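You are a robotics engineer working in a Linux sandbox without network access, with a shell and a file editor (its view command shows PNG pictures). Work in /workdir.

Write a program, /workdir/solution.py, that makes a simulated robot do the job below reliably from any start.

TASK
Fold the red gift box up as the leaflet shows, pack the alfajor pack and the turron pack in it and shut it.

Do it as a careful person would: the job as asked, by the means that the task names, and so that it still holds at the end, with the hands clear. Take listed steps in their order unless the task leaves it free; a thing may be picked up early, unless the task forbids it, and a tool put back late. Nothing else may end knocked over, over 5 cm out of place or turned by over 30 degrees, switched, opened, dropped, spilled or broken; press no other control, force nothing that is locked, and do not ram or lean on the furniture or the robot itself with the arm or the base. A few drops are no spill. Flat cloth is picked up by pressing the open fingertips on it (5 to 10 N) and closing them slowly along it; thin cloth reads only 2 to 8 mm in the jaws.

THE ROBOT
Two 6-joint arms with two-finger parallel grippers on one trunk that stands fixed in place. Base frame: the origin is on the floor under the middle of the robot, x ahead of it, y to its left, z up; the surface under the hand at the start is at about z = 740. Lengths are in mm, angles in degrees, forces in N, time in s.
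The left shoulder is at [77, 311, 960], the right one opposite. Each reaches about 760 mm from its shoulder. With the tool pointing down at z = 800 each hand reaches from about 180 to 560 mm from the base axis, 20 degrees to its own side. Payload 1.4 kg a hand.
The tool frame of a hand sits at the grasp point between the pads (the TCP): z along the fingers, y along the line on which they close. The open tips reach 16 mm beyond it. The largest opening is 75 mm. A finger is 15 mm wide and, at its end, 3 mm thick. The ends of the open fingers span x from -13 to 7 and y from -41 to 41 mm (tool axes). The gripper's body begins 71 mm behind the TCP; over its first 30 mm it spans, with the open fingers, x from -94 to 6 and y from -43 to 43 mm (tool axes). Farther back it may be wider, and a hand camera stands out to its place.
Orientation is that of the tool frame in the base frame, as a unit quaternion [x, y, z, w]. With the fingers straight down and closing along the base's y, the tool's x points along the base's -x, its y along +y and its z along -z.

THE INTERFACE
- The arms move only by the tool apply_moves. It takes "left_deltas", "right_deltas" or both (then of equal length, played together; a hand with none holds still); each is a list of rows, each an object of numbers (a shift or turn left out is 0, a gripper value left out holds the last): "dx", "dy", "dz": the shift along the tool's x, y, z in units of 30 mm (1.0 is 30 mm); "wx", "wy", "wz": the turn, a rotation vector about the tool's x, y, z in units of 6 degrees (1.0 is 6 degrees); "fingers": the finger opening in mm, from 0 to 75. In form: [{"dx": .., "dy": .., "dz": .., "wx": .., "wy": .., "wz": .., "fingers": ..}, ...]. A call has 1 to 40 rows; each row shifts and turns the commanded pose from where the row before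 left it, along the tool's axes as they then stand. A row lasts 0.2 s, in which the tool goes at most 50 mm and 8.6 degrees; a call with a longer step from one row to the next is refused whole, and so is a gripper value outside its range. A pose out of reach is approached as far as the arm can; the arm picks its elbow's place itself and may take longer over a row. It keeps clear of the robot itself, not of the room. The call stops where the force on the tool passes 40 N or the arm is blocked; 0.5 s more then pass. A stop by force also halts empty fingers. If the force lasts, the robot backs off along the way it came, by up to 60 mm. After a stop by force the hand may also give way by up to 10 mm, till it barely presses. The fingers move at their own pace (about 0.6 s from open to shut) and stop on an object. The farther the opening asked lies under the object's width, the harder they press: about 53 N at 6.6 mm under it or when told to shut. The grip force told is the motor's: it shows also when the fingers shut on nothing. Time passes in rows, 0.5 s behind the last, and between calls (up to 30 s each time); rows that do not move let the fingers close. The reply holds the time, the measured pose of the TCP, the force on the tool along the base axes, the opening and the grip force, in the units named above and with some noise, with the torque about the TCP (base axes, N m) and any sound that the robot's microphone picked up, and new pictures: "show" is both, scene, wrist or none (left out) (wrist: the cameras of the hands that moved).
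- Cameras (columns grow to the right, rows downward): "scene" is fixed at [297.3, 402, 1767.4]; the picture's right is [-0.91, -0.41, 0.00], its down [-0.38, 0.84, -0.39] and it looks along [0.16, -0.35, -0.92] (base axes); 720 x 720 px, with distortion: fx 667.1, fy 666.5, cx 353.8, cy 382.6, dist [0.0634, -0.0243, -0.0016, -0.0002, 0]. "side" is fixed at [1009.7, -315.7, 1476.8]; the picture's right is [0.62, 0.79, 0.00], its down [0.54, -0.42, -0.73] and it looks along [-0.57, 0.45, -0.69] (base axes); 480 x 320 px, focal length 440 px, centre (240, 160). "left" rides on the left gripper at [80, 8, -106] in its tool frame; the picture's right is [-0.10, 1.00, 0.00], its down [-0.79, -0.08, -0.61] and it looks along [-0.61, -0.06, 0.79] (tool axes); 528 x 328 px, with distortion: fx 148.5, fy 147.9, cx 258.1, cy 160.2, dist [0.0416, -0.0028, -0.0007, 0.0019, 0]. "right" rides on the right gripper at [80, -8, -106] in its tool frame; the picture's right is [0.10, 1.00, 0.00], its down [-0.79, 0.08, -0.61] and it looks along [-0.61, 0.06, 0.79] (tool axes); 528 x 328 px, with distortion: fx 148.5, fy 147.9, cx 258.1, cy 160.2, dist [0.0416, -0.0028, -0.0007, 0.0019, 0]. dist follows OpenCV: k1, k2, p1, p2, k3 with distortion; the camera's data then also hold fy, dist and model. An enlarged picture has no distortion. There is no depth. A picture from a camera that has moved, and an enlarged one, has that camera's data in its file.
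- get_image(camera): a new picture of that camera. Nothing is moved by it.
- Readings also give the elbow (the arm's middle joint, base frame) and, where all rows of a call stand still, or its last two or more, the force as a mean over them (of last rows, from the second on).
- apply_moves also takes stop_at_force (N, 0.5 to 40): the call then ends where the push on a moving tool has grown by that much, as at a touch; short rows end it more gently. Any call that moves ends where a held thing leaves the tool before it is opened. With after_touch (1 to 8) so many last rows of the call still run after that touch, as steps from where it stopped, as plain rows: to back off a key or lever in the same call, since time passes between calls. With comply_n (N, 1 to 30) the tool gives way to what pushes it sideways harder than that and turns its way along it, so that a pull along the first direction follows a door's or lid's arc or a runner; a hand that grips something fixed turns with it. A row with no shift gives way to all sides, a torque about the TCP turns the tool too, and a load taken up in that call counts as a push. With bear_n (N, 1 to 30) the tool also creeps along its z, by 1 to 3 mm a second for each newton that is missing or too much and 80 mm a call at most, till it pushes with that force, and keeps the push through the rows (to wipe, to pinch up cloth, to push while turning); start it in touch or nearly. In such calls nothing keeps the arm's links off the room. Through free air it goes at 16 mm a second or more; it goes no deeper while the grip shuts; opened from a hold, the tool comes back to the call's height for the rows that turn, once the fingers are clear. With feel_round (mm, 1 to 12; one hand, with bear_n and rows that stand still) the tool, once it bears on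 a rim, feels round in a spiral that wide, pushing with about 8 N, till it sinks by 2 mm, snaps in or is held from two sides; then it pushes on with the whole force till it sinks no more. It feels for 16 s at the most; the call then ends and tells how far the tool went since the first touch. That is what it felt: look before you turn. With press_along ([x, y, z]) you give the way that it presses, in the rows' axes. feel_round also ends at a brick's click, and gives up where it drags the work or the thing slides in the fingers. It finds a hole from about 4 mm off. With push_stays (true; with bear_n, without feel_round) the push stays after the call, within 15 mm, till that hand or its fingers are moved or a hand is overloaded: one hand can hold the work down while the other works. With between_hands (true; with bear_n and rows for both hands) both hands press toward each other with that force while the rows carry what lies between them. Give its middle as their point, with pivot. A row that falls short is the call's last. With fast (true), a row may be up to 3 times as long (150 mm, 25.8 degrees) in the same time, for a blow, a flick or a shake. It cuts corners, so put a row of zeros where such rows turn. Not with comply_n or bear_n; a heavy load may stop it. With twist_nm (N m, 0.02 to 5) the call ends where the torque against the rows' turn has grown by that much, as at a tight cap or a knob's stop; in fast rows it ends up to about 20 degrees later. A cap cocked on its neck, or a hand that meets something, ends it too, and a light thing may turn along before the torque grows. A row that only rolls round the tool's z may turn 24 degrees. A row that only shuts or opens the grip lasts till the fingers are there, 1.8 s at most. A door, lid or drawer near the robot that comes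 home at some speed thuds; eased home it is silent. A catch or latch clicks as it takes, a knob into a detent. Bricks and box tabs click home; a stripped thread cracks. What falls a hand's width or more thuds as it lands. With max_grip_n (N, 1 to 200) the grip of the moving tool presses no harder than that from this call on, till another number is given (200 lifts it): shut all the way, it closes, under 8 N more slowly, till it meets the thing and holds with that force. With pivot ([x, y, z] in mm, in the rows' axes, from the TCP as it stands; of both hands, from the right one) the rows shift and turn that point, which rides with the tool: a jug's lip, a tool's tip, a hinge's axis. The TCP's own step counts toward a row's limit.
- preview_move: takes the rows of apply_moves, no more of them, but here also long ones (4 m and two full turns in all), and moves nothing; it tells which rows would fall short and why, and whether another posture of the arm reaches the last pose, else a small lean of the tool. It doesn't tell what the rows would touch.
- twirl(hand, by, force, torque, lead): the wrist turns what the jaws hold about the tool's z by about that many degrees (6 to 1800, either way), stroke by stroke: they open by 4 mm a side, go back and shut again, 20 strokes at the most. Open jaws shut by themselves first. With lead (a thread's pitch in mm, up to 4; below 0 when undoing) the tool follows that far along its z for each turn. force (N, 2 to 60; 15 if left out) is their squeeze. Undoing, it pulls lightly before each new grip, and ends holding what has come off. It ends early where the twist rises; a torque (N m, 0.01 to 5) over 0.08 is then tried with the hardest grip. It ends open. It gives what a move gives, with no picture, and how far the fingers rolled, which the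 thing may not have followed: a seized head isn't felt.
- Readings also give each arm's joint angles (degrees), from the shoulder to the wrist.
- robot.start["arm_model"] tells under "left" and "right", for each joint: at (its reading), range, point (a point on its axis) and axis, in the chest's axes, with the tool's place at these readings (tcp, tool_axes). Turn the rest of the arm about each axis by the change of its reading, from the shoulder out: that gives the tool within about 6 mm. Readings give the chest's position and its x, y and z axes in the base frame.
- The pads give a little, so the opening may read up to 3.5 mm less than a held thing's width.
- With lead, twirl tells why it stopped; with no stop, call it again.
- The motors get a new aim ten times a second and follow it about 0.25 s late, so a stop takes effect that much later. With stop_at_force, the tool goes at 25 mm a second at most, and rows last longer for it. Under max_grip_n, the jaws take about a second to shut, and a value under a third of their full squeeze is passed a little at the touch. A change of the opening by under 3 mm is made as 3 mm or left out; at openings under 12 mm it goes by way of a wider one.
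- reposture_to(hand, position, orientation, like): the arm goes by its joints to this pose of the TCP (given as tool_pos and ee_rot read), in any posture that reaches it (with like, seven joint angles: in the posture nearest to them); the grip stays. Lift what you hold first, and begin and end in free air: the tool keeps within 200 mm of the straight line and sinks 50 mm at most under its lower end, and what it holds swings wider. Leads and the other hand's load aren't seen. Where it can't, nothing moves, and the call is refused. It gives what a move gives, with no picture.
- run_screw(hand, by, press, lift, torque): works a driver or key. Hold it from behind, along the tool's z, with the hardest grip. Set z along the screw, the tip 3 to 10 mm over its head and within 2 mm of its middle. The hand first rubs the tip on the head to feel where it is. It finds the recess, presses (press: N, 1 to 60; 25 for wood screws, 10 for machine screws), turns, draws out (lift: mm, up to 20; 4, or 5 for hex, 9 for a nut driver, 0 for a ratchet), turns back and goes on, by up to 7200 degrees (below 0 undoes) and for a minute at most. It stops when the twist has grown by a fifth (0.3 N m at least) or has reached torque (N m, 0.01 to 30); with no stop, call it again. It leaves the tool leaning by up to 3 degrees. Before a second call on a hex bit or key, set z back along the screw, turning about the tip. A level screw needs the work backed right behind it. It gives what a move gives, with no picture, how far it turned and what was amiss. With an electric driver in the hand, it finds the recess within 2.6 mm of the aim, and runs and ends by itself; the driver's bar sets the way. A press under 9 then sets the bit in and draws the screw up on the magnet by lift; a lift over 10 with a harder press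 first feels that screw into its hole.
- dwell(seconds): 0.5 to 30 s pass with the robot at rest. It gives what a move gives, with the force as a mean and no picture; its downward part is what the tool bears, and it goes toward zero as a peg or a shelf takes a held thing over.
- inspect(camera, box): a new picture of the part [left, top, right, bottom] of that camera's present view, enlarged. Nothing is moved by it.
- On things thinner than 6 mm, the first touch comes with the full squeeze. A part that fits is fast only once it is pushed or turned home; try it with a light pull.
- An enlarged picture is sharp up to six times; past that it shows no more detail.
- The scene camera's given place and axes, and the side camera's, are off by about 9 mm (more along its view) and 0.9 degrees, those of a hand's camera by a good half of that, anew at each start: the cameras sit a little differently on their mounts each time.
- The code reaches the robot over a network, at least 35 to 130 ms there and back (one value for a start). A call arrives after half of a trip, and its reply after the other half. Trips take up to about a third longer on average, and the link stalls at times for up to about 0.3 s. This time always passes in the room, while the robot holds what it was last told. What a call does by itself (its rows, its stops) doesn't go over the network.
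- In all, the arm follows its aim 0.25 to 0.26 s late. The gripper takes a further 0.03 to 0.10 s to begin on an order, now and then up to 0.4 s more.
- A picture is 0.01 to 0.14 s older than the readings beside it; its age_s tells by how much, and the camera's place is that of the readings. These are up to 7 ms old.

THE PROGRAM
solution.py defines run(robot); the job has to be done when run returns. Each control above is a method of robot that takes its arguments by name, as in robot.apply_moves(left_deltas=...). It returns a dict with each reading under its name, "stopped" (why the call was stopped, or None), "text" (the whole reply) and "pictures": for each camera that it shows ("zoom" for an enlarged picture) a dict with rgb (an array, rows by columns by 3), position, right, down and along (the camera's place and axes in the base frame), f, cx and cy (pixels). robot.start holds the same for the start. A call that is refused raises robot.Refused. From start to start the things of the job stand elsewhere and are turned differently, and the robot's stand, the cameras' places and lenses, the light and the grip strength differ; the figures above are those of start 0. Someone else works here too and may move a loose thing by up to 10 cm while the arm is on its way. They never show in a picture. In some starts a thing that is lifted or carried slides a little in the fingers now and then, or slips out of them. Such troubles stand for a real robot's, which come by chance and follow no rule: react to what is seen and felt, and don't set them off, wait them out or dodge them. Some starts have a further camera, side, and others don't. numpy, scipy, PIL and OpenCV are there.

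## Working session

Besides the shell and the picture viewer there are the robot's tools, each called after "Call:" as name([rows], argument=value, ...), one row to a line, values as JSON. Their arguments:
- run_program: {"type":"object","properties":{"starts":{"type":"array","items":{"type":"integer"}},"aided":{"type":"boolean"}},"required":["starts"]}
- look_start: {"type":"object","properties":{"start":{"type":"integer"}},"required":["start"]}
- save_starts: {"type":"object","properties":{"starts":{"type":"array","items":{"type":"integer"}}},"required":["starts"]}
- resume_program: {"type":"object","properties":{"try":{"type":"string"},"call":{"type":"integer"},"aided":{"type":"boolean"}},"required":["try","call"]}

Start 0 reads:
clock: 0.0
left_tool_pos: [339.8, 509.5, 952.6]
left_ee_rot: [-0.002, 1.0, 0.004, 0.0]
left_contact_force: [-0.6, -0.2, 0.6]
left_wrist_torque: [-0.03, 0.02, 0.01]
left_gripper_width: 75.0
left_grasp_force: 0.0
left_joint angles: [-32.8, 25.2, 0.0, 80.0, 74.5, 90.4, -32.6]
left_elbow: [170.9, 371.1, 1199.0]
right_tool_pos: [336.1, -207.2, 953.8]
right_ee_rot: [-0.001, 1.0, 0.002, 0.001]
right_contact_force: [1.0, 0.1, -0.1]
right_wrist_torque: [0.03, -0.03, 0.02]
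right_gripper_width: 75.0
right_grasp_force: 0.0
right_joint angles: [16.1, 13.5, 0.0, 95.4, 71.0, 89.8, 16.0]
right_elbow: [137.9, -276.9, 1217.1]
chest position: [-0.1, 0.1, 960.2]
chest axes: [[1.0, -0.0004, 0.0], [0.0004, 1.0, 0.0], [0.0, 0.0, 1.0]]
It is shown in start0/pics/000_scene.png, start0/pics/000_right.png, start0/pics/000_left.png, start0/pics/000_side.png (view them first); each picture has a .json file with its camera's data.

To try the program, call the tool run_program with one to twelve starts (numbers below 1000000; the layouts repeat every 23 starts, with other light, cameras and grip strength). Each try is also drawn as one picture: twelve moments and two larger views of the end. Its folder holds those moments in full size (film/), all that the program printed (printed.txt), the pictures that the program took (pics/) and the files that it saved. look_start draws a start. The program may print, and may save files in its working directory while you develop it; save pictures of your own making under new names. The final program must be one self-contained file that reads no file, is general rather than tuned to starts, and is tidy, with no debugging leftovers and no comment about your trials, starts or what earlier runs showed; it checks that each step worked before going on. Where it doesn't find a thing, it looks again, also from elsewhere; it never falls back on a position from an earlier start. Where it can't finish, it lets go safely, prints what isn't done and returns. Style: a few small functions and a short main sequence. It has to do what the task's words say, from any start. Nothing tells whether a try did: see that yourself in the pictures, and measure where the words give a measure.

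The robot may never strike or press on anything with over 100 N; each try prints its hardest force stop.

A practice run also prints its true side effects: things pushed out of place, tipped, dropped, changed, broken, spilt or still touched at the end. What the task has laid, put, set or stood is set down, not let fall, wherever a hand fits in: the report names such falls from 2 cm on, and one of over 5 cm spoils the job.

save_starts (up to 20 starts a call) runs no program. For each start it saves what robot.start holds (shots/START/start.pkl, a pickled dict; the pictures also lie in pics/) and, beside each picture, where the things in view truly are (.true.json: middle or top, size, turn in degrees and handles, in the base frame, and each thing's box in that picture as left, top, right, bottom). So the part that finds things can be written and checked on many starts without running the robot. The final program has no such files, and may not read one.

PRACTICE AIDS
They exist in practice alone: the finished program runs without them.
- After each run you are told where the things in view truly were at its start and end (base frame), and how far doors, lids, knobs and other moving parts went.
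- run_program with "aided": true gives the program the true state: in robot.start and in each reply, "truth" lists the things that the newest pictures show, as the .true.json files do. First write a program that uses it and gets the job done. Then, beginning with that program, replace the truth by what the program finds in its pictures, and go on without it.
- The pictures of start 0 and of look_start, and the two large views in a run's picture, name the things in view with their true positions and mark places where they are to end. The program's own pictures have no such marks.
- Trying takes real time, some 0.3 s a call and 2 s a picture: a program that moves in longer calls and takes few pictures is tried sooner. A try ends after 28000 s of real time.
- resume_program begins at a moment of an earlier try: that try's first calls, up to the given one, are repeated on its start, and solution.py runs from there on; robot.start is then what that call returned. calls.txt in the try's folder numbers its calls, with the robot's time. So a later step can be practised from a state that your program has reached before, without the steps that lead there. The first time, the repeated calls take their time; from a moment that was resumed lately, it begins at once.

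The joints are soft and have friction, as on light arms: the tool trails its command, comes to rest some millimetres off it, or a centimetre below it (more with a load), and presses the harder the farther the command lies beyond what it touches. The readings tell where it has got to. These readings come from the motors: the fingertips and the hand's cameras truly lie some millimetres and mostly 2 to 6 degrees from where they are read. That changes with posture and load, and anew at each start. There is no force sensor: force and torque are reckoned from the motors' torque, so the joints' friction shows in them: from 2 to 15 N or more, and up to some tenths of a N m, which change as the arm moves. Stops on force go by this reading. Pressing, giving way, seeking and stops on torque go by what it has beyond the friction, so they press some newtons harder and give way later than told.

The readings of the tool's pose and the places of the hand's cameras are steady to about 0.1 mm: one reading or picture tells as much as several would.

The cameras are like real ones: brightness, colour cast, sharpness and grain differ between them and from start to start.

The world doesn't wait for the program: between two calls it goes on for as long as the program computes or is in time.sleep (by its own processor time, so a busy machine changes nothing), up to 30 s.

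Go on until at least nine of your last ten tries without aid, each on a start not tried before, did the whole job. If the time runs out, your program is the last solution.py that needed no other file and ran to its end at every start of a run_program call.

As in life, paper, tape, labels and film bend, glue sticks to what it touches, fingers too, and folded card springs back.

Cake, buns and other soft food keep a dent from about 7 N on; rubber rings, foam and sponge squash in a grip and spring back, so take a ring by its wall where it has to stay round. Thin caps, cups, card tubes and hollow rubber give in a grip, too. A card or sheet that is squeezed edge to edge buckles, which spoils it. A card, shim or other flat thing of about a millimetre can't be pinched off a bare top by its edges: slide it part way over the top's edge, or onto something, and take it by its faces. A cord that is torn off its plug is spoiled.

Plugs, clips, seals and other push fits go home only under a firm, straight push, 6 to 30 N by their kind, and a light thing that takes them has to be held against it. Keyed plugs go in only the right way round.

```bash
cd /workdir; ls -laR . | head -50; for f in start0/pics/*.json; do echo $f; cat $f; echo; done; nproc; free -g; python3 -c "import cv2, scipy, numpy; print(cv2.__version__, scipy.__version__, numpy.__version__)"
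```

```text
.:
total 16
drwxr-xr-x  4 agent agent 4096 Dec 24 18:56 .
drwxr-xr-x 22 root  root  4096 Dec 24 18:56 ..
drwxr-xr-x  2 agent agent 4096 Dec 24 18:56 pics
drwxr-xr-x  3 agent agent 4096 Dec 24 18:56 start0

./pics:
total 8
drwxr-xr-x 2 agent agent 4096 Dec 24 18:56 .
drwxr-xr-x 4 agent agent 4096 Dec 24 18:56 ..

./start0:
total 12
drwxr-xr-x 3 agent agent 4096 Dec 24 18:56 .
drwxr-xr-x 4 agent agent 4096 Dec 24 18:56 ..
drwxr-xr-x 2 agent agent 4096 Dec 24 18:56 pics

./start0/pics:
total 1568
drwxr-xr-x 2 agent agent   4096 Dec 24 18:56 .
drwxr-xr-x 3 agent agent   4096 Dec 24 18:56 ..
-rw-r--r-- 1 agent agent    273 Jan  1  1970 000_left.json
-rw-r--r-- 1 agent agent 281471 Jan  1  1970 000_left.png
-rw-r--r-- 1 agent agent    275 Jan  1  1970 000_right.json
-rw-r--r-- 1 agent agent 275386 Jan  1  1970 000_right.png
-rw-r--r-- 1 agent agent    275 Jan  1  1970 000_scene.json
-rw-r--r-- 1 agent agent 731337 Jan  1  1970 000_scene.png
-rw-r--r-- 1 agent agent    196 Jan  1  1970 000_side.json
-rw-r--r-- 1 agent agent 285007 Jan  1  1970 000_side.png
start0/pics/000_left.json
{"position": [260.5, 515.4, 1058.7], "right": [0.0943, 0.9955, 0.009], "down": [0.7865, -0.08, 0.6124], "along": [0.6103, -0.0506, -0.7906], "f": 148.5, "cx": 258.1, "cy": 160.2, "fy": 147.9, "dist": [0.0416, -0.0028, -0.0007, 0.0019, 0], "model": "radial", "age_s": 0.125}
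start0/pics/000_right.json
{"position": [256.4, -216.1, 1060.0], "right": [-0.1001, 0.9949, 0.0033], "down": [0.7854, 0.0769, 0.6141], "along": [0.6108, 0.064, -0.7892], "f": 148.5, "cx": 258.1, "cy": 160.2, "fy": 147.9, "dist": [0.0416, -0.0028, -0.0007, 0.0019, 0], "model": "radial", "age_s": 0.115}
start0/pics/000_scene.json
{"position": [297.3, 402.0, 1767.4], "right": [-0.9115, -0.4112, 0.0], "down": [-0.3788, 0.8397, -0.3891], "along": [0.16, -0.3547, -0.9212], "f": 667.1, "cx": 353.8, "cy": 382.6, "fy": 666.5, "dist": [0.0634, -0.0243, -0.0016, -0.0002, 0], "model": "radial", "age_s": 0.129}
start0/pics/000_side.json
{"position": [1009.7, -315.7, 1476.8], "right": [0.6183, 0.786, 0.0], "down": [0.5388, -0.4238, -0.7281], "along": [-0.5723, 0.4501, -0.6855], "f": 439.6, "cx": 240.0, "cy": 160.0, "age_s": 0.122}
2
               total        used        free      shared  buff/cache   available
Mem:               3           0           3           0           0           3
Swap:              0           0           0
4.12.0 1.16.1 2.3.5
```

View /workdir/start0/pics/000_scene.png

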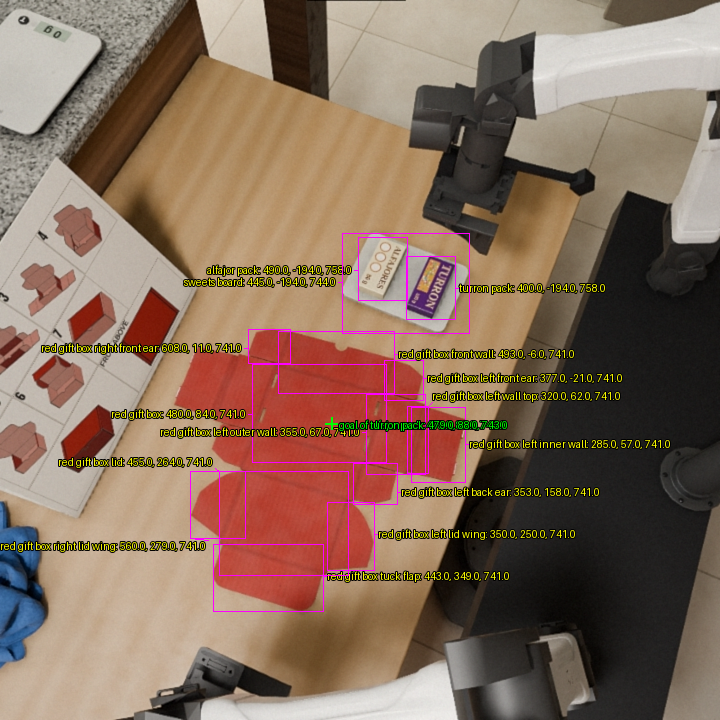

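View /workdir/start0/pics/000_right.png

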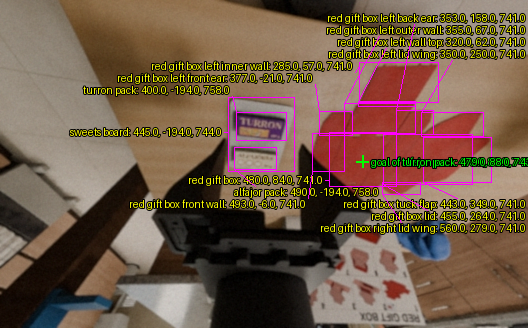

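View /workdir/start0/pics/000_left.png

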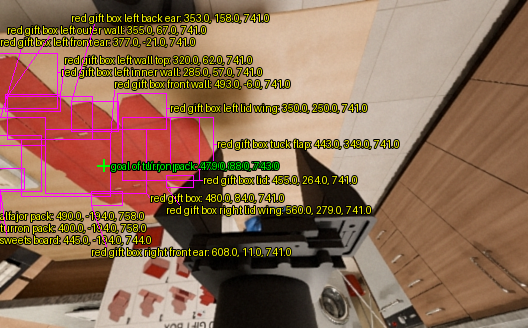

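View /workdir/start0/pics/000_side.png

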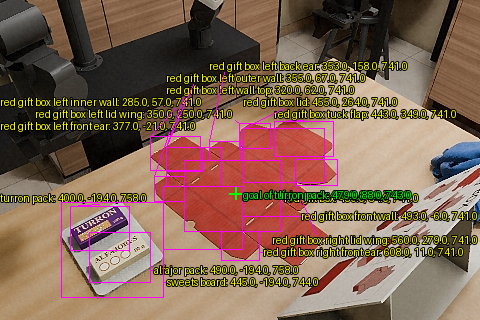

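Call:
save_starts(starts=[0,1,2,3,4,5,6,7,8,9,10,11])

```text
shots/0: start.pkl, pics/000_scene.true.json, pics/000_right.true.json, pics/000_left.true.json, pics/000_side.true.json
shots/1: start.pkl, pics/000_scene.true.json, pics/000_right.true.json, pics/000_left.true.json, pics/000_side.true.json
shots/2: start.pkl, pics/000_scene.true.json, pics/000_right.true.json, pics/000_left.true.json, pics/000_side.true.json
shots/3: start.pkl, pics/000_scene.true.json, pics/000_right.true.json, pics/000_left.true.json, pics/000_side.true.json
shots/4: start.pkl, pics/000_scene.true.json, pics/000_right.true.json, pics/000_left.true.json, pics/000_side.true.json
shots/5: start.pkl, pics/000_scene.true.json, pics/000_right.true.json, pics/000_left.true.json, pics/000_side.true.json
shots/6: start.pkl, pics/000_scene.true.json, pics/000_right.true.json, pics/000_left.true.json, pics/000_side.true.json
shots/7: start.pkl, pics/000_scene.true.json, pics/000_right.true.json, pics/000_left.true.json, pics/000_side.true.json
shots/8: start.pkl, pics/000_scene.true.json, pics/000_right.true.json, pics/000_left.true.json, pics/000_side.true.json
shots/9: start.pkl, pics/000_scene.true.json, pics/000_right.true.json, pics/000_left.true.json, pics/000_side.true.json
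shots/10: start.pkl, pics/000_scene.true.json, pics/000_right.true.json, pics/000_left.true.json, pics/000_side.true.json
shots/11: start.pkl, pics/000_scene.true.json, pics/000_right.true.json, pics/000_left.true.json, pics/000_side.true.json
```

```bash
cd /workdir; ls -R shots/0; cat shots/0/pics/000_scene.true.json; python3 -c "
import pickle
s=pickle.load(open('shots/0/start.pkl','rb'))
for k,v in s.items():
    if k=='pictures':
        for c,p in v.items(): print(c,{a:(b if a!='rgb' else b.shape) for a,b in p.items()})
    else: print(k,':',v)
"
```

```text
shots/0:
pics
start.pkl

shots/0/pics:
000_left.json
000_left.png
000_left.true.json
000_right.json
000_right.png
000_right.true.json
000_scene.json
000_scene.png
000_scene.true.json
000_side.json
000_side.png
000_side.true.json
{"time_s": 0.0, "things": [{"name": "red gift box", "centre": [480.0, 84.0, 741.0], "size": [186.0, 118.0, 3.0], "yaw": 8.0, "tilt": 0, "foot_top_z": [740.0, 743.0], "box": [252, 364, 386, 462]}, {"name": "alfajor pack", "centre": [490.0, -194.0, 758.0], "size": [105.0, 48.0, 20.0], "yaw": 90.0, "tilt": 0, "foot_top_z": [748.0, 768.0], "box": [358, 237, 407, 300]}, {"name": "red gift box inside", "top": [479.0, 88.0, 743.0], "size": [142.0, 91.0], "yaw": 8.0}, {"name": "turron pack", "centre": [400.0, -194.0, 758.0], "size": [105.0, 48.0, 20.0], "yaw": 90.0, "tilt": 0, "foot_top_z": [748.0, 768.0], "box": [406, 256, 455, 319]}, {"name": "sweets board", "centre": [445.0, -194.0, 744.0], "size": [140.0, 190.0, 8.0], "yaw": 90.0, "tilt": 0, "foot_top_z": [740.0, 748.0], "box": [342, 233, 469, 333]}, {"name": "red gift box tuck flap", "centre": [443.0, 349.0, 741.0], "handles": [[440.0, 370.0, 741.0]], "moves": "turns", "axis": [0.99, 0.14, 0.0], "pivot": [447.0, 321.0, 741.0], "now": -0.0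, "shut_open": [90.0, 0.0], "box": [213, 544, 323, 611]}, {"name": "red gift box left front ear", "centre": [377.0, -21.0, 741.0], "handles": [[356.0, -20.0, 741.0]], "moves": "turns", "axis": [-0.14, 0.99, 0.0], "pivot": [404.0, -19.0, 741.0], "now": -0.0, "shut_open": [90.0, 0.0], "box": [384, 360, 423, 400]}, {"name": "red gift box front wall", "centre": [493.0, -6.0, 741.0], "moves": "turns", "axis": [-0.99, -0.14, 0.0], "pivot": [488.0, 26.0, 741.0], "now": 0.0, "shut_open": [90.0, 0.0], "box": [278, 331, 394, 393]}, {"name": "red gift box left lid wing", "centre": [350.0, 250.0, 741.0], "handles": [[325.0, 259.0, 741.0]], "moves": "turns", "axis": [-0.14, 0.99, 0.0], "pivot": [374.0, 251.0, 741.0], "now": 0.0, "shut_open": [90.0, 0.0], "box": [327, 502, 374, 570]}, {"name": "red gift box lid", "centre": [455.0, 264.0, 741.0], "moves": "turns", "axis": [0.99, 0.14, 0.0], "pivot": [463.0, 207.0, 741.0], "now": -0.0, "shut_open": [90.0, 0.0], "box": [219, 471, 348, 575]}, {"name": "red gift box left inner wall", "centre": [285.0, 57.0, 741.0], "handles": [[261.0, 54.0, 741.0]], "moves": "turns", "axis": [-0.14, 0.99, 0.0], "pivot": [316.0, 62.0, 741.0], "now": 0.0, "shut_open": [90.0, 0.0], "box": [411, 407, 465, 482]}, {"name": "red gift box left wall top", "centre": [320.0, 62.0, 741.0], "moves": "turns", "axis": [-0.14, 0.99, 0.0], "pivot": [323.0, 63.0, 741.0], "now": 0.0, "shut_open": [90.0, 0.0], "box": [407, 406, 428, 473]}, {"name": "red gift box left outer wall", "centre": [355.0, 67.0, 741.0], "moves": "turns", "axis": [-0.14, 0.99, 0.0], "pivot": [388.0, 72.0, 741.0], "now": -0.0, "shut_open": [90.0, 0.0], "box": [366, 394, 425, 474]}, {"name": "red gift box right lid wing", "centre": [560.0, 279.0, 741.0], "handles": [[582.0, 294.0, 741.0]], "moves": "turns",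 "axis": [0.14, -0.99, 0.0], "pivot": [537.0, 274.0, 741.0], "now": 0.0, "shut_open": [90.0, 0.0], "box": [190, 471, 245, 538]}, {"name": "red gift box right front ear", "centre": [608.0, 11.0, 741.0], "handles": [[627.0, 18.0, 741.0]], "moves": "turns", "axis": [0.14, -0.99, 0.0], "pivot": [582.0, 5.0, 741.0], "now": -0.0, "shut_open": [90.0, 0.0], "box": [248, 329, 290, 363]}, {"name": "red gift box left back ear", "centre": [353.0, 158.0, 741.0], "handles": [[333.0, 151.0, 741.0]], "moves": "turns", "axis": [-0.14, 0.99, 0.0], "pivot": [378.0, 163.0, 741.0], "now": 0.0, "shut_open": [90.0, 0.0], "box": [353, 463, 397, 504]}]}stopped : None
text : clock: 0.0
left_tool_pos: [339.8, 509.5, 952.6]
left_ee_rot: [-0.002, 1.0, 0.004, 0.0]
left_contact_force: [-0.6, -0.2, 0.6]
left_wrist_torque: [-0.03, 0.02, 0.01]
left_gripper_width: 75.0
left_grasp_force: 0.0
left_joint angles: [-32.8, 25.2, 0.0, 80.0, 74.5, 90.4, -32.6]
left_elbow: [170.9, 371.1, 1199.0]
right_tool_pos: [336.1, -207.2, 953.8]
right_ee_rot: [-0.001, 1.0, 0.002, 0.001]
right_contact_force: [1.0, 0.1, -0.1]
right_wrist_torque: [0.03, -0.03, 0.02]
right_gripper_width: 75.0
right_grasp_force: 0.0
right_joint angles: [16.1, 13.5, 0.0, 95.4, 71.0, 89.8, 16.0]
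right_elbow: [137.9, -276.9, 1217.1]
chest position: [-0.1, 0.1, 960.2]
chest axes: [[1.0, -0.0004, 0.0], [0.0004, 1.0, 0.0], [0.0, 0.0, 1.0]]
clock : 0.0
left_tool_pos : [339.8, 509.5, 952.6]
left_ee_rot : [-0.002, 1.0, 0.004, 0.0]
left_contact_force : [-0.6, -0.2, 0.6]
left_wrist_torque : [-0.03, 0.02, 0.01]
left_gripper_width : 75.0
left_grasp_force : 0.0
left_joint angles : [-32.8, 25.2, 0.0, 80.0, 74.5, 90.4, -32.6]
left_elbow : [170.9, 371.1, 1199.0]
right_tool_pos : [336.1, -207.2, 953.8]
right_ee_rot : [-0.001, 1.0, 0.002, 0.001]
right_contact_force : [1.0, 0.1, -0.1]
right_wrist_torque : [0.03, -0.03, 0.02]
right_gripper_width : 75.0
right_grasp_force : 0.0
right_joint angles : [16.1, 13.5, 0.0, 95.4, 71.0, 89.8, 16.0]
right_elbow : [137.9, -276.9, 1217.1]
chest position : [-0.1, 0.1, 960.2]
chest axes : [[1.0, -0.0004, 0.0], [0.0004, 1.0, 0.0], [0.0, 0.0, 1.0]]
scene {'position': array([ 297.3,  402. , 1767.4]), 'right': array([-0.9115, -0.4112,  0.    ]), 'down': array([-0.3788,  0.8397, -0.3891]), 'along': array([ 0.16  , -0.3547, -0.9212]), 'f': 667.1, 'cx': 353.8, 'cy': 382.6, 'fy': 666.5, 'dist': array([ 0.0634, -0.0243, -0.0016, -0.0002,  0.    ]), 'model': 'radial', 'age_s': 0.129, 'rgb': (720, 720, 3)}
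right {'position': array([ 256.4, -216.1, 1060. ]), 'right': array([-0.1001,  0.9949,  0.0033]), 'down': array([0.7854, 0.0769, 0.6141]), 'along': array([ 0.6108,  0.064 , -0.7892]), 'f': 148.5, 'cx': 258.1, 'cy': 160.2, 'fy': 147.9, 'dist': array([ 0.0416, -0.0028, -0.0007,  0.0019,  0.    ]), 'model': 'radial', 'age_s': 0.115, 'rgb': (328, 528, 3)}
left {'position': array([ 260.5,  515.4, 1058.7]), 'right': array([0.0943, 0.9955, 0.009 ]), 'down': array([ 0.7865, -0.08  ,  0.6124]), 'along': array([ 0.6103, -0.0506, -0.7906]), 'f': 148.5, 'cx': 258.1, 'cy': 160.2, 'fy': 147.9, 'dist': array([ 0.0416, -0.0028, -0.0007,  0.0019,  0.    ]), 'model': 'radial', 'age_s': 0.125, 'rgb': (328, 528, 3)}
side {'position': array([1009.7, -315.7, 1476.8]), 'right': array([0.6183, 0.786 , 0.    ]), 'down': array([ 0.5388, -0.4238, -0.7281]), 'along': array([-0.5723,  0.4501, -0.6855]), 'f': 439.6, 'cx': 240.0, 'cy': 160.0, 'age_s': 0.122, 'rgb': (320, 480, 3)}
arm_model : {'left': {'at': [-32.76, 25.16, 0.0, 80.0, 74.53, 90.44, -32.56], 'range': [[-148.0, 173.0], [-88.0, 118.0], [0.0, 0.0], [2.0, 175.0], [-88.0, 88.0], [2.0, 178.0], [-118.0, 118.0]], 'point': [[60.0, 300.0, -40.9], [76.8, 310.8, 0.0], [76.8, 310.8, 0.0], [171.2, 371.5, 239.0], [383.3, 508.0, 232.8], [416.8, 529.6, 159.0], [383.6, 508.6, 123.5]], 'axis': [[0.0, 0.0, -1.0], [-0.5412, 0.8409, 0.0], [0.0, 0.0, 0.0], [-0.5412, 0.8409, 0.0], [-0.5412, 0.8409, 0.0], [0.8409, 0.5412, 0.0055], [-0.0005, -0.0094, 1.0]], 'slides': [False, False, False, False, False, False, False], 'tcp': [339.7, 509.7, -7.5], 'tool_axes': [[-1.0, -0.0035, -0.0006], [-0.0036, 1.0, 0.0094], [0.0005, 0.0094, -1.0]]}, 'right': {'at': [16.08, 13.47, 0.0, 95.42, 70.96, 89.79, 15.95], 'range': [[-148.0, 173.0], [-88.0, 118.0], [0.0, 0.0], [2.0, 175.0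], [-88.0, 88.0], [2.0, 178.0], [-118.0, 118.0]], 'point': [[60.0, -300.0, -40.9], [79.2, -294.4, 0.0], [79.2, -294.4, 0.0], [138.3, -277.4, 256.7], [379.7, -207.8, 234.2], [417.8, -196.8, 160.3], [379.9, -207.6, 124.9]], 'axis': [[0.0, 0.0, 1.0], [-0.277, 0.9609, 0.0], [0.0, 0.0, 0.0], [-0.277, 0.9609, 0.0], [-0.277, 0.9609, 0.0], [-0.9609, -0.277, -0.0026], [0.0015, 0.0042, -1.0]], 'slides': [False, False, False, False, False, False, False], 'tcp': [336.1, -207.2, -6.2], 'tool_axes': [[-1.0, -0.0023, -0.0015], [-0.0023, 1.0, 0.0042], [0.0015, 0.0042, -1.0]]}}
```

Call:
save_starts(starts=[12,13,14,15,16,17,18,19,20,21,22])

```text
shots/12: start.pkl, pics/000_scene.true.json, pics/000_right.true.json, pics/000_left.true.json, pics/000_side.true.json
shots/13: start.pkl, pics/000_scene.true.json, pics/000_right.true.json, pics/000_left.true.json, pics/000_side.true.json
shots/14: start.pkl, pics/000_scene.true.json, pics/000_right.true.json, pics/000_left.true.json, pics/000_side.true.json
shots/15: start.pkl, pics/000_scene.true.json, pics/000_right.true.json, pics/000_left.true.json, pics/000_side.true.json
shots/16: start.pkl, pics/000_scene.true.json, pics/000_right.true.json, pics/000_left.true.json, pics/000_side.true.json
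shots/17: start.pkl, pics/000_scene.true.json, pics/000_right.true.json, pics/000_left.true.json, pics/000_side.true.json
shots/18: start.pkl, pics/000_scene.true.json, pics/000_right.true.json, pics/000_left.true.json, pics/000_side.true.json
shots/19: start.pkl, pics/000_scene.true.json, pics/000_right.true.json, pics/000_left.true.json, pics/000_side.true.json
shots/20: start.pkl, pics/000_scene.true.json, pics/000_right.true.json, pics/000_left.true.json, pics/000_side.true.json
shots/21: start.pkl, pics/000_scene.true.json, pics/000_right.true.json, pics/000_left.true.json, pics/000_side.true.json
shots/22: start.pkl, pics/000_scene.true.json, pics/000_right.true.json, pics/000_left.true.json, pics/000_side.true.json
```

```bash
cd /workdir; mkdir -p v; cat > montage.py <<'E'
import sys, cv2, numpy as np
def montage(files, out, cols, w=None, labels=None):
    ims=[cv2.imread(f) if isinstance(f,str) else f for f in files]
    if w: ims=[cv2.resize(i,(w,int(i.shape[0]*w/i.shape[1])),interpolation=cv2.INTER_AREA if w<i.shape[1] else cv2.INTER_CUBIC) for i in ims]
    H=max(i.shape[0] for i in ims); W=max(i.shape[1] for i in ims)
    rows=(len(ims)+cols-1)//cols
    M=np.zeros((rows*H,cols*W,3),np.uint8)
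    for k,i in enumerate(ims):
        i=i.copy()
        if labels: cv2.putText(i,str(labels[k]),(4,16),0,0.5,(0,255,255),1)
        M[k//cols*H:k//cols*H+i.shape[0],k%cols*W:k%cols*W+i.shape[1]]=i
    cv2.imwrite(out,M)
if __name__=='__main__':
    out,cols,w=sys.argv[1],int(sys.argv[2]),int(sys.argv[3])
    montage(sys.argv[4:],out,cols,w,[f.split('/')[-1][:-4] for f in sys.argv[4:]])
E
python3 -c "
from montage import *
montage([f'shots/{i}/pics/000_scene.png' for i in range(12)],'v/a.png',4,450,range(12))
montage([f'shots/{i}/pics/000_scene.png' for i in range(12,23)],'v/b.png',4,450,range(12,23))
"
python3 - <<'E'
import json,pickle,glob
for i in range(23):
    T={}
    for f in glob.glob(f'/workdir/shots/{i}/pics/*.true.json'):
        for t in json.load(open(f))['things']: T[t['name']]=t
    s=pickle.load(open(f'/workdir/shots/{i}/start.pkl','rb'))
    print(i,list(s['pictures']),s['pictures']['scene']['position'], s['left_tool_pos'],s['right_tool_pos'],s['chest position'])
    for n in T:
        if 'size' in T[n] and 'inside' not in n: print('    ',n,T[n]['centre'],T[n]['size'],T[n]['yaw'], T.get('red gift box tuck flap',{}).get('centre') if n=='red gift box' else '')
E
```

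```text
0 ['scene', 'right', 'left', 'side'] [ 297.3  402.  1767.4] [339.8, 509.5, 952.6] [336.1, -207.2, 953.8] [-0.1, 0.1, 960.2]
     red gift box [480.0, 84.0, 741.0] [186.0, 118.0, 3.0] 8.0 [443.0, 349.0, 741.0]
     alfajor pack [490.0, -194.0, 758.0] [105.0, 48.0, 20.0] 90.0 
     turron pack [400.0, -194.0, 758.0] [105.0, 48.0, 20.0] 90.0 
     sweets board [445.0, -194.0, 744.0] [140.0, 190.0, 8.0] 90.0 
1 ['scene', 'right', 'left', 'side'] [ 208.8 -350.1 1785.8] [325.5, 78.3, 953.7] [237.4, -486.1, 994.3] [-0.1, -0.0, 960.0]
     red gift box [376.0, 114.0, 741.0] [186.0, 118.0, 3.0] 145.0 None
     alfajor pack [403.0, -330.0, 758.0] [105.0, 48.0, 20.0] 36.0 
     turron pack [351.0, -257.0, 758.0] [105.0, 48.0, 20.0] 36.0 
2 ['scene', 'right', 'left', 'side'] [ 186.4  247.2 2174.6] [343.7, 192.1, 953.3] [363.8, -469.8, 950.5] [-0.1, -0.0, 960.1]
     red gift box [469.0, 257.0, 741.0] [186.0, 118.0, 3.0] -114.0 None
     alfajor pack [450.0, -123.0, 758.0] [105.0, 48.0, 20.0] 161.0 
     turron pack [420.0, -208.0, 758.0] [105.0, 48.0, 20.0] 161.0 
3 ['scene', 'right', 'left', 'side'] [ 218.7  458.2 2107.7] [334.5, 212.9, 953.4] [321.0, -95.1, 975.5] [0.1, -0.0, 960.0]
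     red gift box [480.0, 198.0, 741.0] [186.0, 118.0, 3.0] -34.0 None
     alfajor pack [366.0, -137.0, 758.0] [105.0, 48.0, 20.0] -51.0 
     turron pack [436.0, -81.0, 758.0] [105.0, 48.0, 20.0] -51.0 
     sweets board [401.0, -109.0, 744.0] [140.0, 190.0, 8.0] -51.0 
4 ['scene', 'right', 'left', 'side'] [ 106.2  718.8 1497.7] [354.6, 225.4, 953.3] [282.2, -430.9, 998.6] [0.1, -0.2, 960.1]
     red gift box [465.0, 211.0, 741.0] [186.0, 118.0, 3.0] -8.0 None
     alfajor pack [456.0, -183.0, 758.0] [105.0, 48.0, 20.0] 44.0 
     turron pack [394.0, -119.0, 758.0] [105.0, 48.0, 20.0] 44.0 
5 ['scene', 'right', 'left', 'side'] [ 318.4  306.7 1785.5] [291.6, 162.2, 1010.2] [267.4, -451.4, 1021.4] [0.1, -0.1, 960.0]
     red gift box [436.0, 165.0, 741.0] [186.0, 118.0, 3.0] -73.0 None
     alfajor pack [378.0, -213.0, 758.0] [105.0, 48.0, 20.0] -73.0 
     turron pack [464.0, -186.0, 758.0] [105.0, 48.0, 20.0] -73.0 
6 ['scene', 'right', 'left', 'side'] [ 105.2  -14.9 2195. ] [278.1, 435.6, 999.0] [299.0, -556.2, 953.1] [-0.1, 0.2, 960.0]
     red gift box [442.0, 113.0, 741.0] [186.0, 118.0, 3.0] -122.0 None
     alfajor pack [537.0, -306.0, 758.0] [105.0, 48.0, 20.0] 93.0 
     turron pack [447.0, -311.0, 758.0] [105.0, 48.0, 20.0] 93.0 
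     sweets board [492.0, -308.0, 744.0] [140.0, 190.0, 8.0] 93.0 
7 ['scene', 'right', 'left', 'side'] [ 311.4   30.4 1875.3] [270.7, 451.6, 998.0] [252.0, -477.2, 953.9] [-0.2, 0.2, 960.0]
     red gift box [497.0, 104.0, 741.0] [186.0, 118.0, 3.0] -3.0 [511.0, 372.0, 741.0]
     alfajor pack [556.0, -221.0, 758.0] [105.0, 48.0, 20.0] 104.0 
     turron pack [469.0, -243.0, 758.0] [105.0, 48.0, 20.0] 104.0 
     sweets board [512.0, -232.0, 744.0] [140.0, 190.0, 8.0] 104.0 
8 ['scene', 'right', 'left', 'side'] [ 589.7   -8.4 1811.6] [276.9, 442.8, 954.1] [360.8, -222.9, 953.8] [-0.1, -0.1, 960.1]
     red gift box [539.0, 106.0, 741.0] [186.0, 118.0, 3.0] 27.0 [416.0, 344.0, 741.0]
     alfajor pack [407.0, -253.0, 758.0] [105.0, 48.0, 20.0] -134.0 
     turron pack [471.0, -316.0, 758.0] [105.0, 48.0, 20.0] -134.0 
     sweets board [439.0, -284.0, 744.0] [140.0, 190.0, 8.0] -134.0 
9 ['scene', 'right', 'left', 'side'] [ 677.3  -48.6 1872.6] [300.7, 145.5, 1008.6] [320.9, -530.2, 953.7] [-0.2, 0.0, 960.0]
     red gift box [462.0, 107.0, 741.0] [186.0, 118.0, 3.0] -48.0 None
     alfajor pack [494.0, -148.0, 758.0] [105.0, 48.0, 20.0] 177.0 
     turron pack [488.0, -238.0, 758.0] [105.0, 48.0, 20.0] 177.0 
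10 ['scene', 'right', 'left', 'side'] [ 274.4   90.5 1868.5] [253.9, 470.8, 985.9] [337.2, -512.9, 953.4] [0.1, -0.1, 960.0]
     red gift box [488.0, 144.0, 741.0] [186.0, 118.0, 3.0] 23.0 [382.0, 390.0, 741.0]
     alfajor pack [410.0, -126.0, 758.0] [105.0, 48.0, 20.0] -153.0 
     turron pack [452.0, -206.0, 758.0] [105.0, 48.0, 20.0] -153.0 
     sweets board [431.0, -166.0, 744.0] [140.0, 190.0, 8.0] -153.0 
11 ['scene', 'right', 'left', 'side'] [ 728.2 -289.3 2135.6] [310.8, 119.6, 953.1] [331.5, -519.6, 952.6] [0.1, -0.1, 960.1]
     red gift box [354.0, 145.0, 741.0] [186.0, 118.0, 3.0] -111.0 None
     alfajor pack [429.0, -187.0, 758.0] [105.0, 48.0, 20.0] 105.0 
     turron pack [342.0, -210.0, 758.0] [105.0, 48.0, 20.0] 105.0 
12 ['scene', 'right', 'left', 'side'] [ 182.1  159.3 1810.8] [253.0, 472.9, 988.4] [269.7, -453.7, 990.8] [-0.1, 0.0, 960.1]
     red gift box [461.0, 180.0, 741.0] [186.0, 118.0, 3.0] 67.0 [214.0, 283.0, 741.0]
     alfajor pack [396.0, -216.0, 758.0] [105.0, 48.0, 20.0] -85.0 
     turron pack [486.0, -209.0, 758.0] [105.0, 48.0, 20.0] -85.0 
     sweets board [441.0, -213.0, 744.0] [140.0, 190.0, 8.0] -85.0 
13 ['scene', 'right', 'left', 'side'] [ 390.8  311.1 1743.4] [271.4, 36.8, 953.6] [301.2, -254.3, 1013.9] [-0.1, 0.1, 959.9]
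     red gift box [387.0, 36.0, 741.0] [186.0, 118.0, 3.0] -50.0 None
     alfajor pack [360.0, -260.0, 758.0] [105.0, 48.0, 20.0] -177.0 
     turron pack [365.0, -350.0, 758.0] [105.0, 48.0, 20.0] -177.0 
     sweets board [362.0, -305.0, 744.0] [140.0, 190.0, 8.0] -177.0 
14 ['scene', 'right', 'left', 'side'] [ 227.2 -468.9 2114. ] [359.2, 165.4, 953.8] [322.6, -534.1, 953.9] [0.1, 0.1, 960.0]
     red gift box [447.0, 143.0, 741.0] [186.0, 118.0, 3.0] -117.0 None
     alfajor pack [441.0, -197.0, 758.0] [105.0, 48.0, 20.0] 179.0 
     turron pack [439.0, -287.0, 758.0] [105.0, 48.0, 20.0] 179.0 
15 ['scene', 'right', 'left', 'side'] [ 215.   198.5 1840.7] [228.5, 493.7, 1005.9] [361.7, -472.3, 950.7] [0.0, -0.2, 959.9]
     red gift box [415.0, 187.0, 741.0] [186.0, 118.0, 3.0] -57.0 None
     alfajor pack [351.0, -62.0, 758.0] [105.0, 48.0, 20.0] -149.0 
     turron pack [397.0, -140.0, 758.0] [105.0, 48.0, 20.0] -149.0 
     sweets board [374.0, -101.0, 744.0] [140.0, 190.0, 8.0] -149.0 
16 ['scene', 'right', 'left', 'side'] [ 198.8  220.8 1835.5] [341.9, 506.2, 953.7] [312.6, -544.5, 954.2] [0.1, 0.0, 959.9]
     red gift box [484.0, 112.0, 741.0] [186.0, 118.0, 3.0] -61.0 None
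     alfajor pack [540.0, -275.0, 758.0] [105.0, 48.0, 20.0] 60.0 
     turron pack [462.0, -230.0, 758.0] [105.0, 48.0, 20.0] 60.0 
     sweets board [501.0, -252.0, 744.0] [140.0, 190.0, 8.0] 60.0 
17 ['scene', 'right', 'left', 'side'] [  98.4 -182.7 1782.4] [312.7, 116.5, 953.7] [251.9, -468.0, 1004.5] [-0.2, -0.0, 960.2]
     red gift box [345.0, 132.0, 741.0] [186.0, 118.0, 3.0] -22.0 None
     alfajor pack [337.0, -234.0, 758.0] [105.0, 48.0, 20.0] -94.0 
     turron pack [427.0, -240.0, 758.0] [105.0, 48.0, 20.0] -94.0 
18 ['scene', 'right', 'left', 'side'] [ 336.7 -340.1 1777.4] [253.0, 102.2, 1021.5] [249.2, -470.6, 1005.0] [-0.0, -0.1, 959.9]
     red gift box [455.0, 107.0, 741.0] [186.0, 118.0, 3.0] -83.0 None
     alfajor pack [542.0, -236.0, 758.0] [105.0, 48.0, 20.0] 83.0 
     turron pack [453.0, -224.0, 758.0] [105.0, 48.0, 20.0] 83.0 
19 ['scene', 'right', 'left', 'side'] [ 552.5  222.5 1824.8] [308.8, 129.2, 1010.1] [297.3, -151.1, 1017.5] [0.0, -0.1, 960.0]
     red gift box [421.0, 186.0, 741.0] [186.0, 118.0, 3.0] -58.0 None
     alfajor pack [445.0, -225.0, 758.0] [105.0, 48.0, 20.0] 129.0 
     turron pack [375.0, -282.0, 758.0] [105.0, 48.0, 20.0] 129.0 
     sweets board [410.0, -254.0, 744.0] [140.0, 190.0, 8.0] 129.0 
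20 ['scene', 'right', 'left', 'side'] [ 344.5  210.8 1792.1] [317.2, 105.4, 953.8] [248.2, -476.4, 984.8] [0.2, 0.1, 960.1]
     red gift box [448.0, 135.0, 741.0] [186.0, 118.0, 3.0] -121.0 None
     alfajor pack [521.0, -333.0, 758.0] [105.0, 48.0, 20.0] -19.0 
     turron pack [550.0, -247.0, 758.0] [105.0, 48.0, 20.0] -19.0 
21 ['scene', 'right', 'left', 'side'] [ 272.7   26.3 1863. ] [369.1, 223.7, 953.8] [281.4, -431.6, 983.9] [-0.1, -0.0, 960.1]
     red gift box [572.0, 226.0, 741.0] [186.0, 118.0, 3.0] 65.0 [329.0, 338.0, 741.0]
     alfajor pack [553.0, -145.0, 758.0] [105.0, 48.0, 20.0] 85.0 
     turron pack [464.0, -137.0, 758.0] [105.0, 48.0, 20.0] 85.0 
22 ['scene', 'right', 'left', 'side'] [ 664.7 -158.6 1776.3] [265.6, 63.6, 1004.0] [310.8, -242.0, 995.5] [0.2, 0.0, 959.9]
     red gift box [393.0, 79.0, 741.0] [186.0, 118.0, 3.0] -51.0 None
     alfajor pack [373.0, -326.0, 758.0] [105.0, 48.0, 20.0] -20.0 
     turron pack [403.0, -242.0, 758.0] [105.0, 48.0, 20.0] -20.0 
     sweets board [388.0, -284.0, 744.0] [140.0, 190.0, 8.0] -20.0 
```

View /workdir/v/a.png

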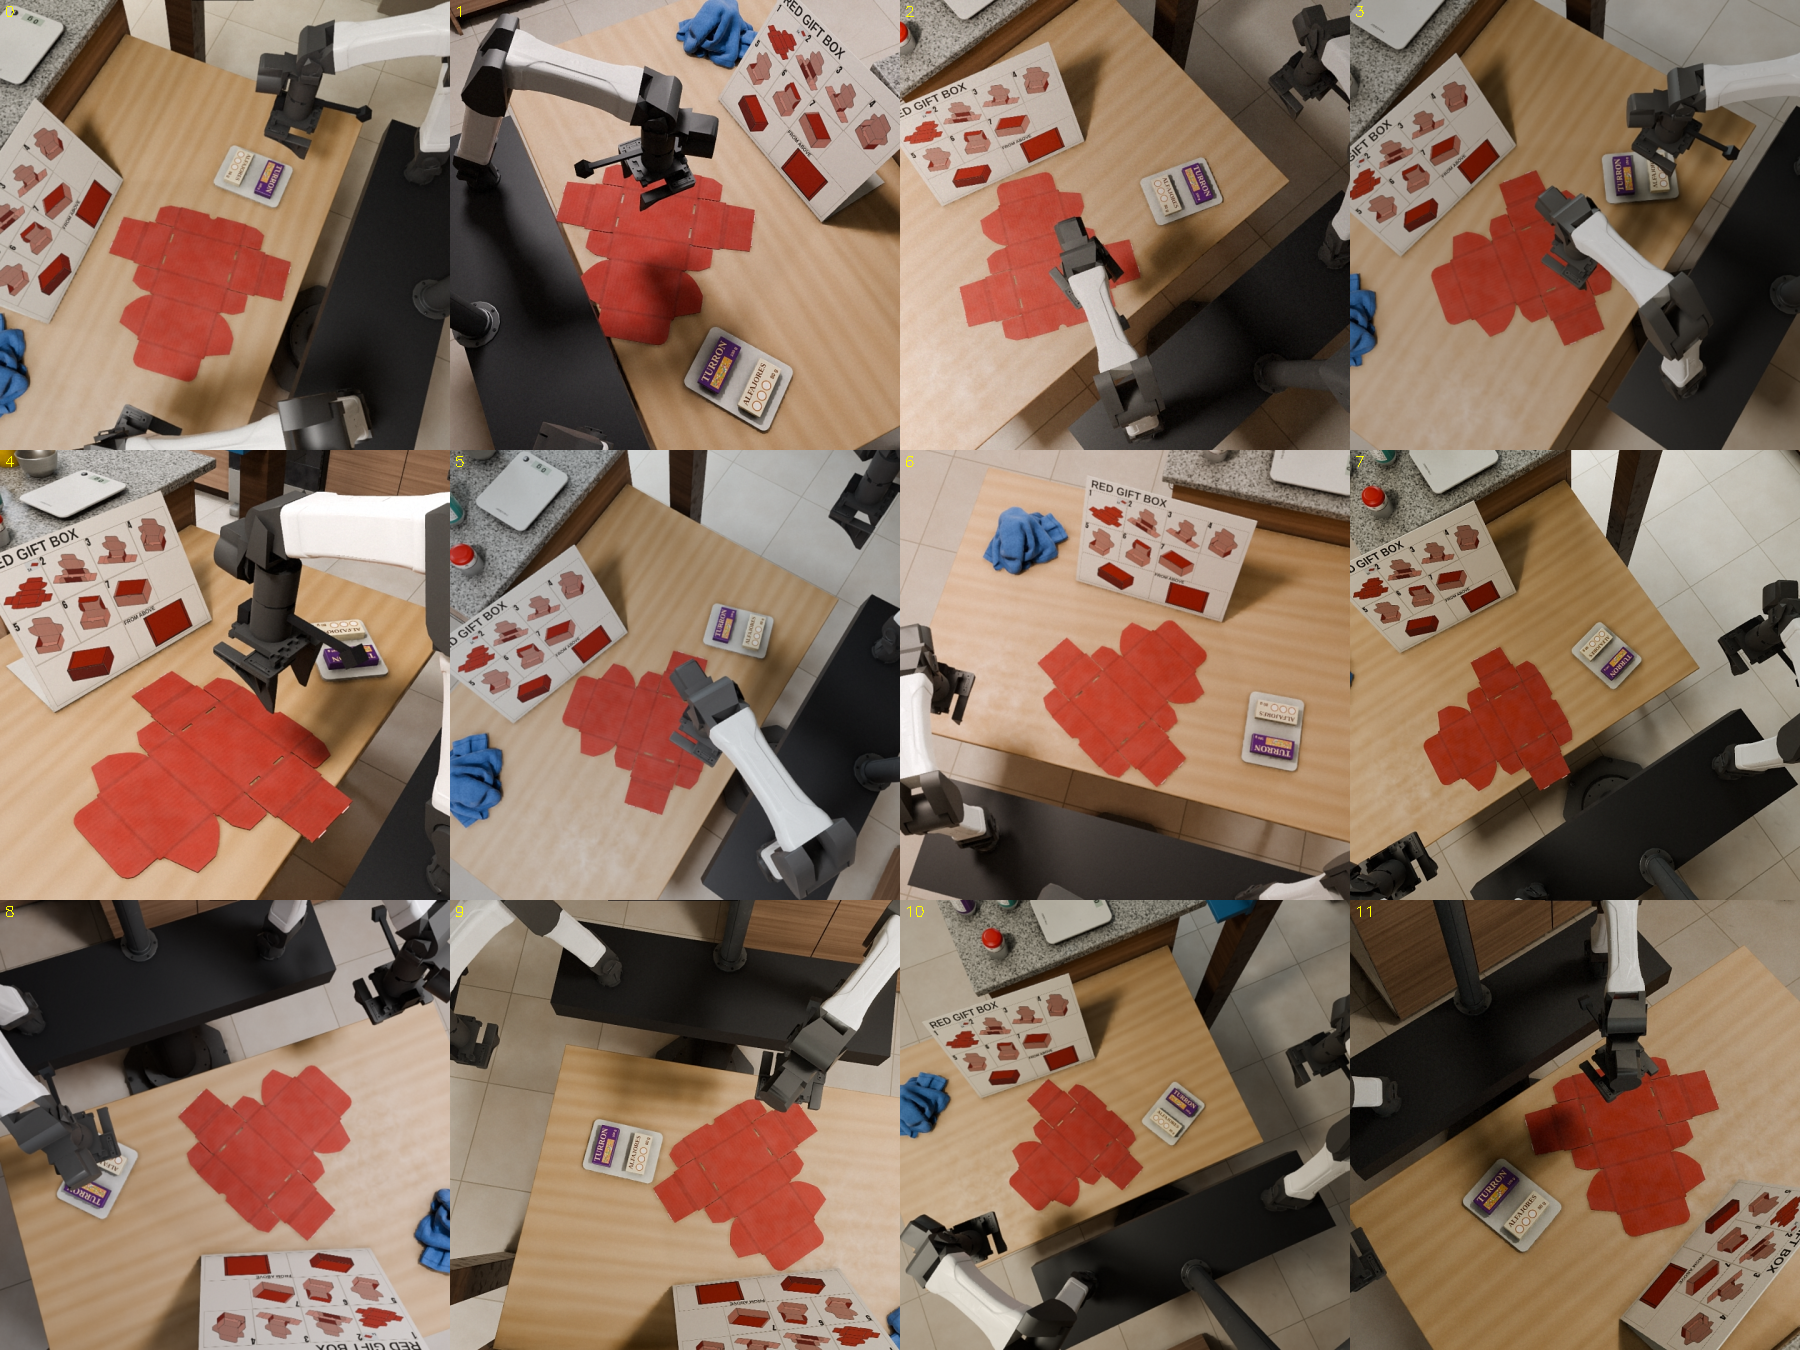

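View /workdir/v/b.png

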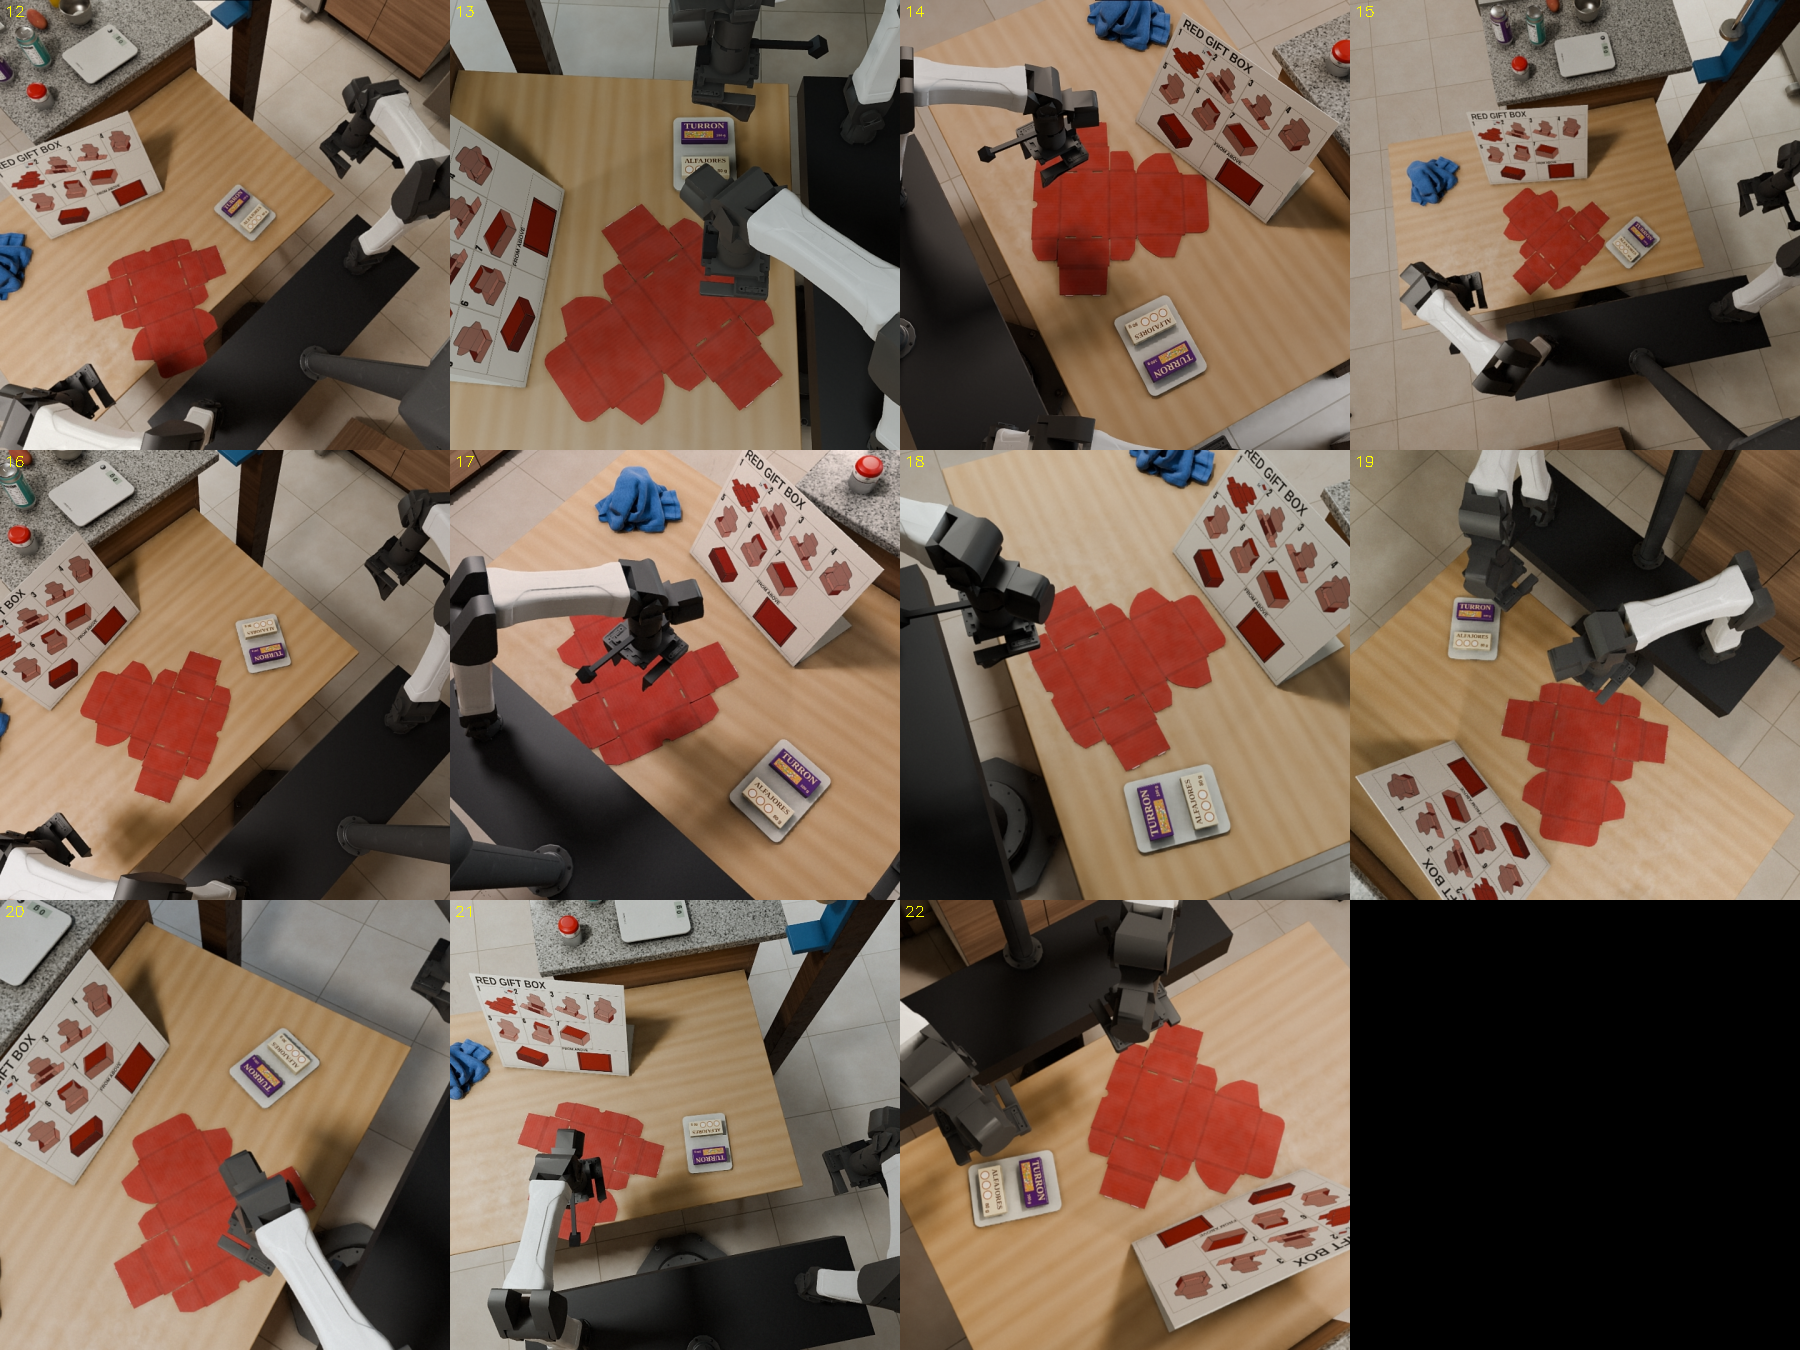

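```bash
cd /workdir; cat > solution.py <<'E'
import numpy as np
def run(robot):
    print([m for m in dir(robot) if not m.startswith('_')])
    print(robot.start.get('truth'))
    for box in ([290,30,580,320],[290,40,410,160],[380,50,500,170],[460,70,580,190],[280,110,400,230],[370,130,490,250],[400,170,520,290]):
        r=robot.inspect(camera='scene',box=box)
        print({k:(v if k!='rgb' else v.shape) for k,v in r['pictures']['zoom'].items()})
    r=robot.inspect(camera='scene',box=[200,260,500,560])
    print(r['text'])
E
```

```text
(no output)
```

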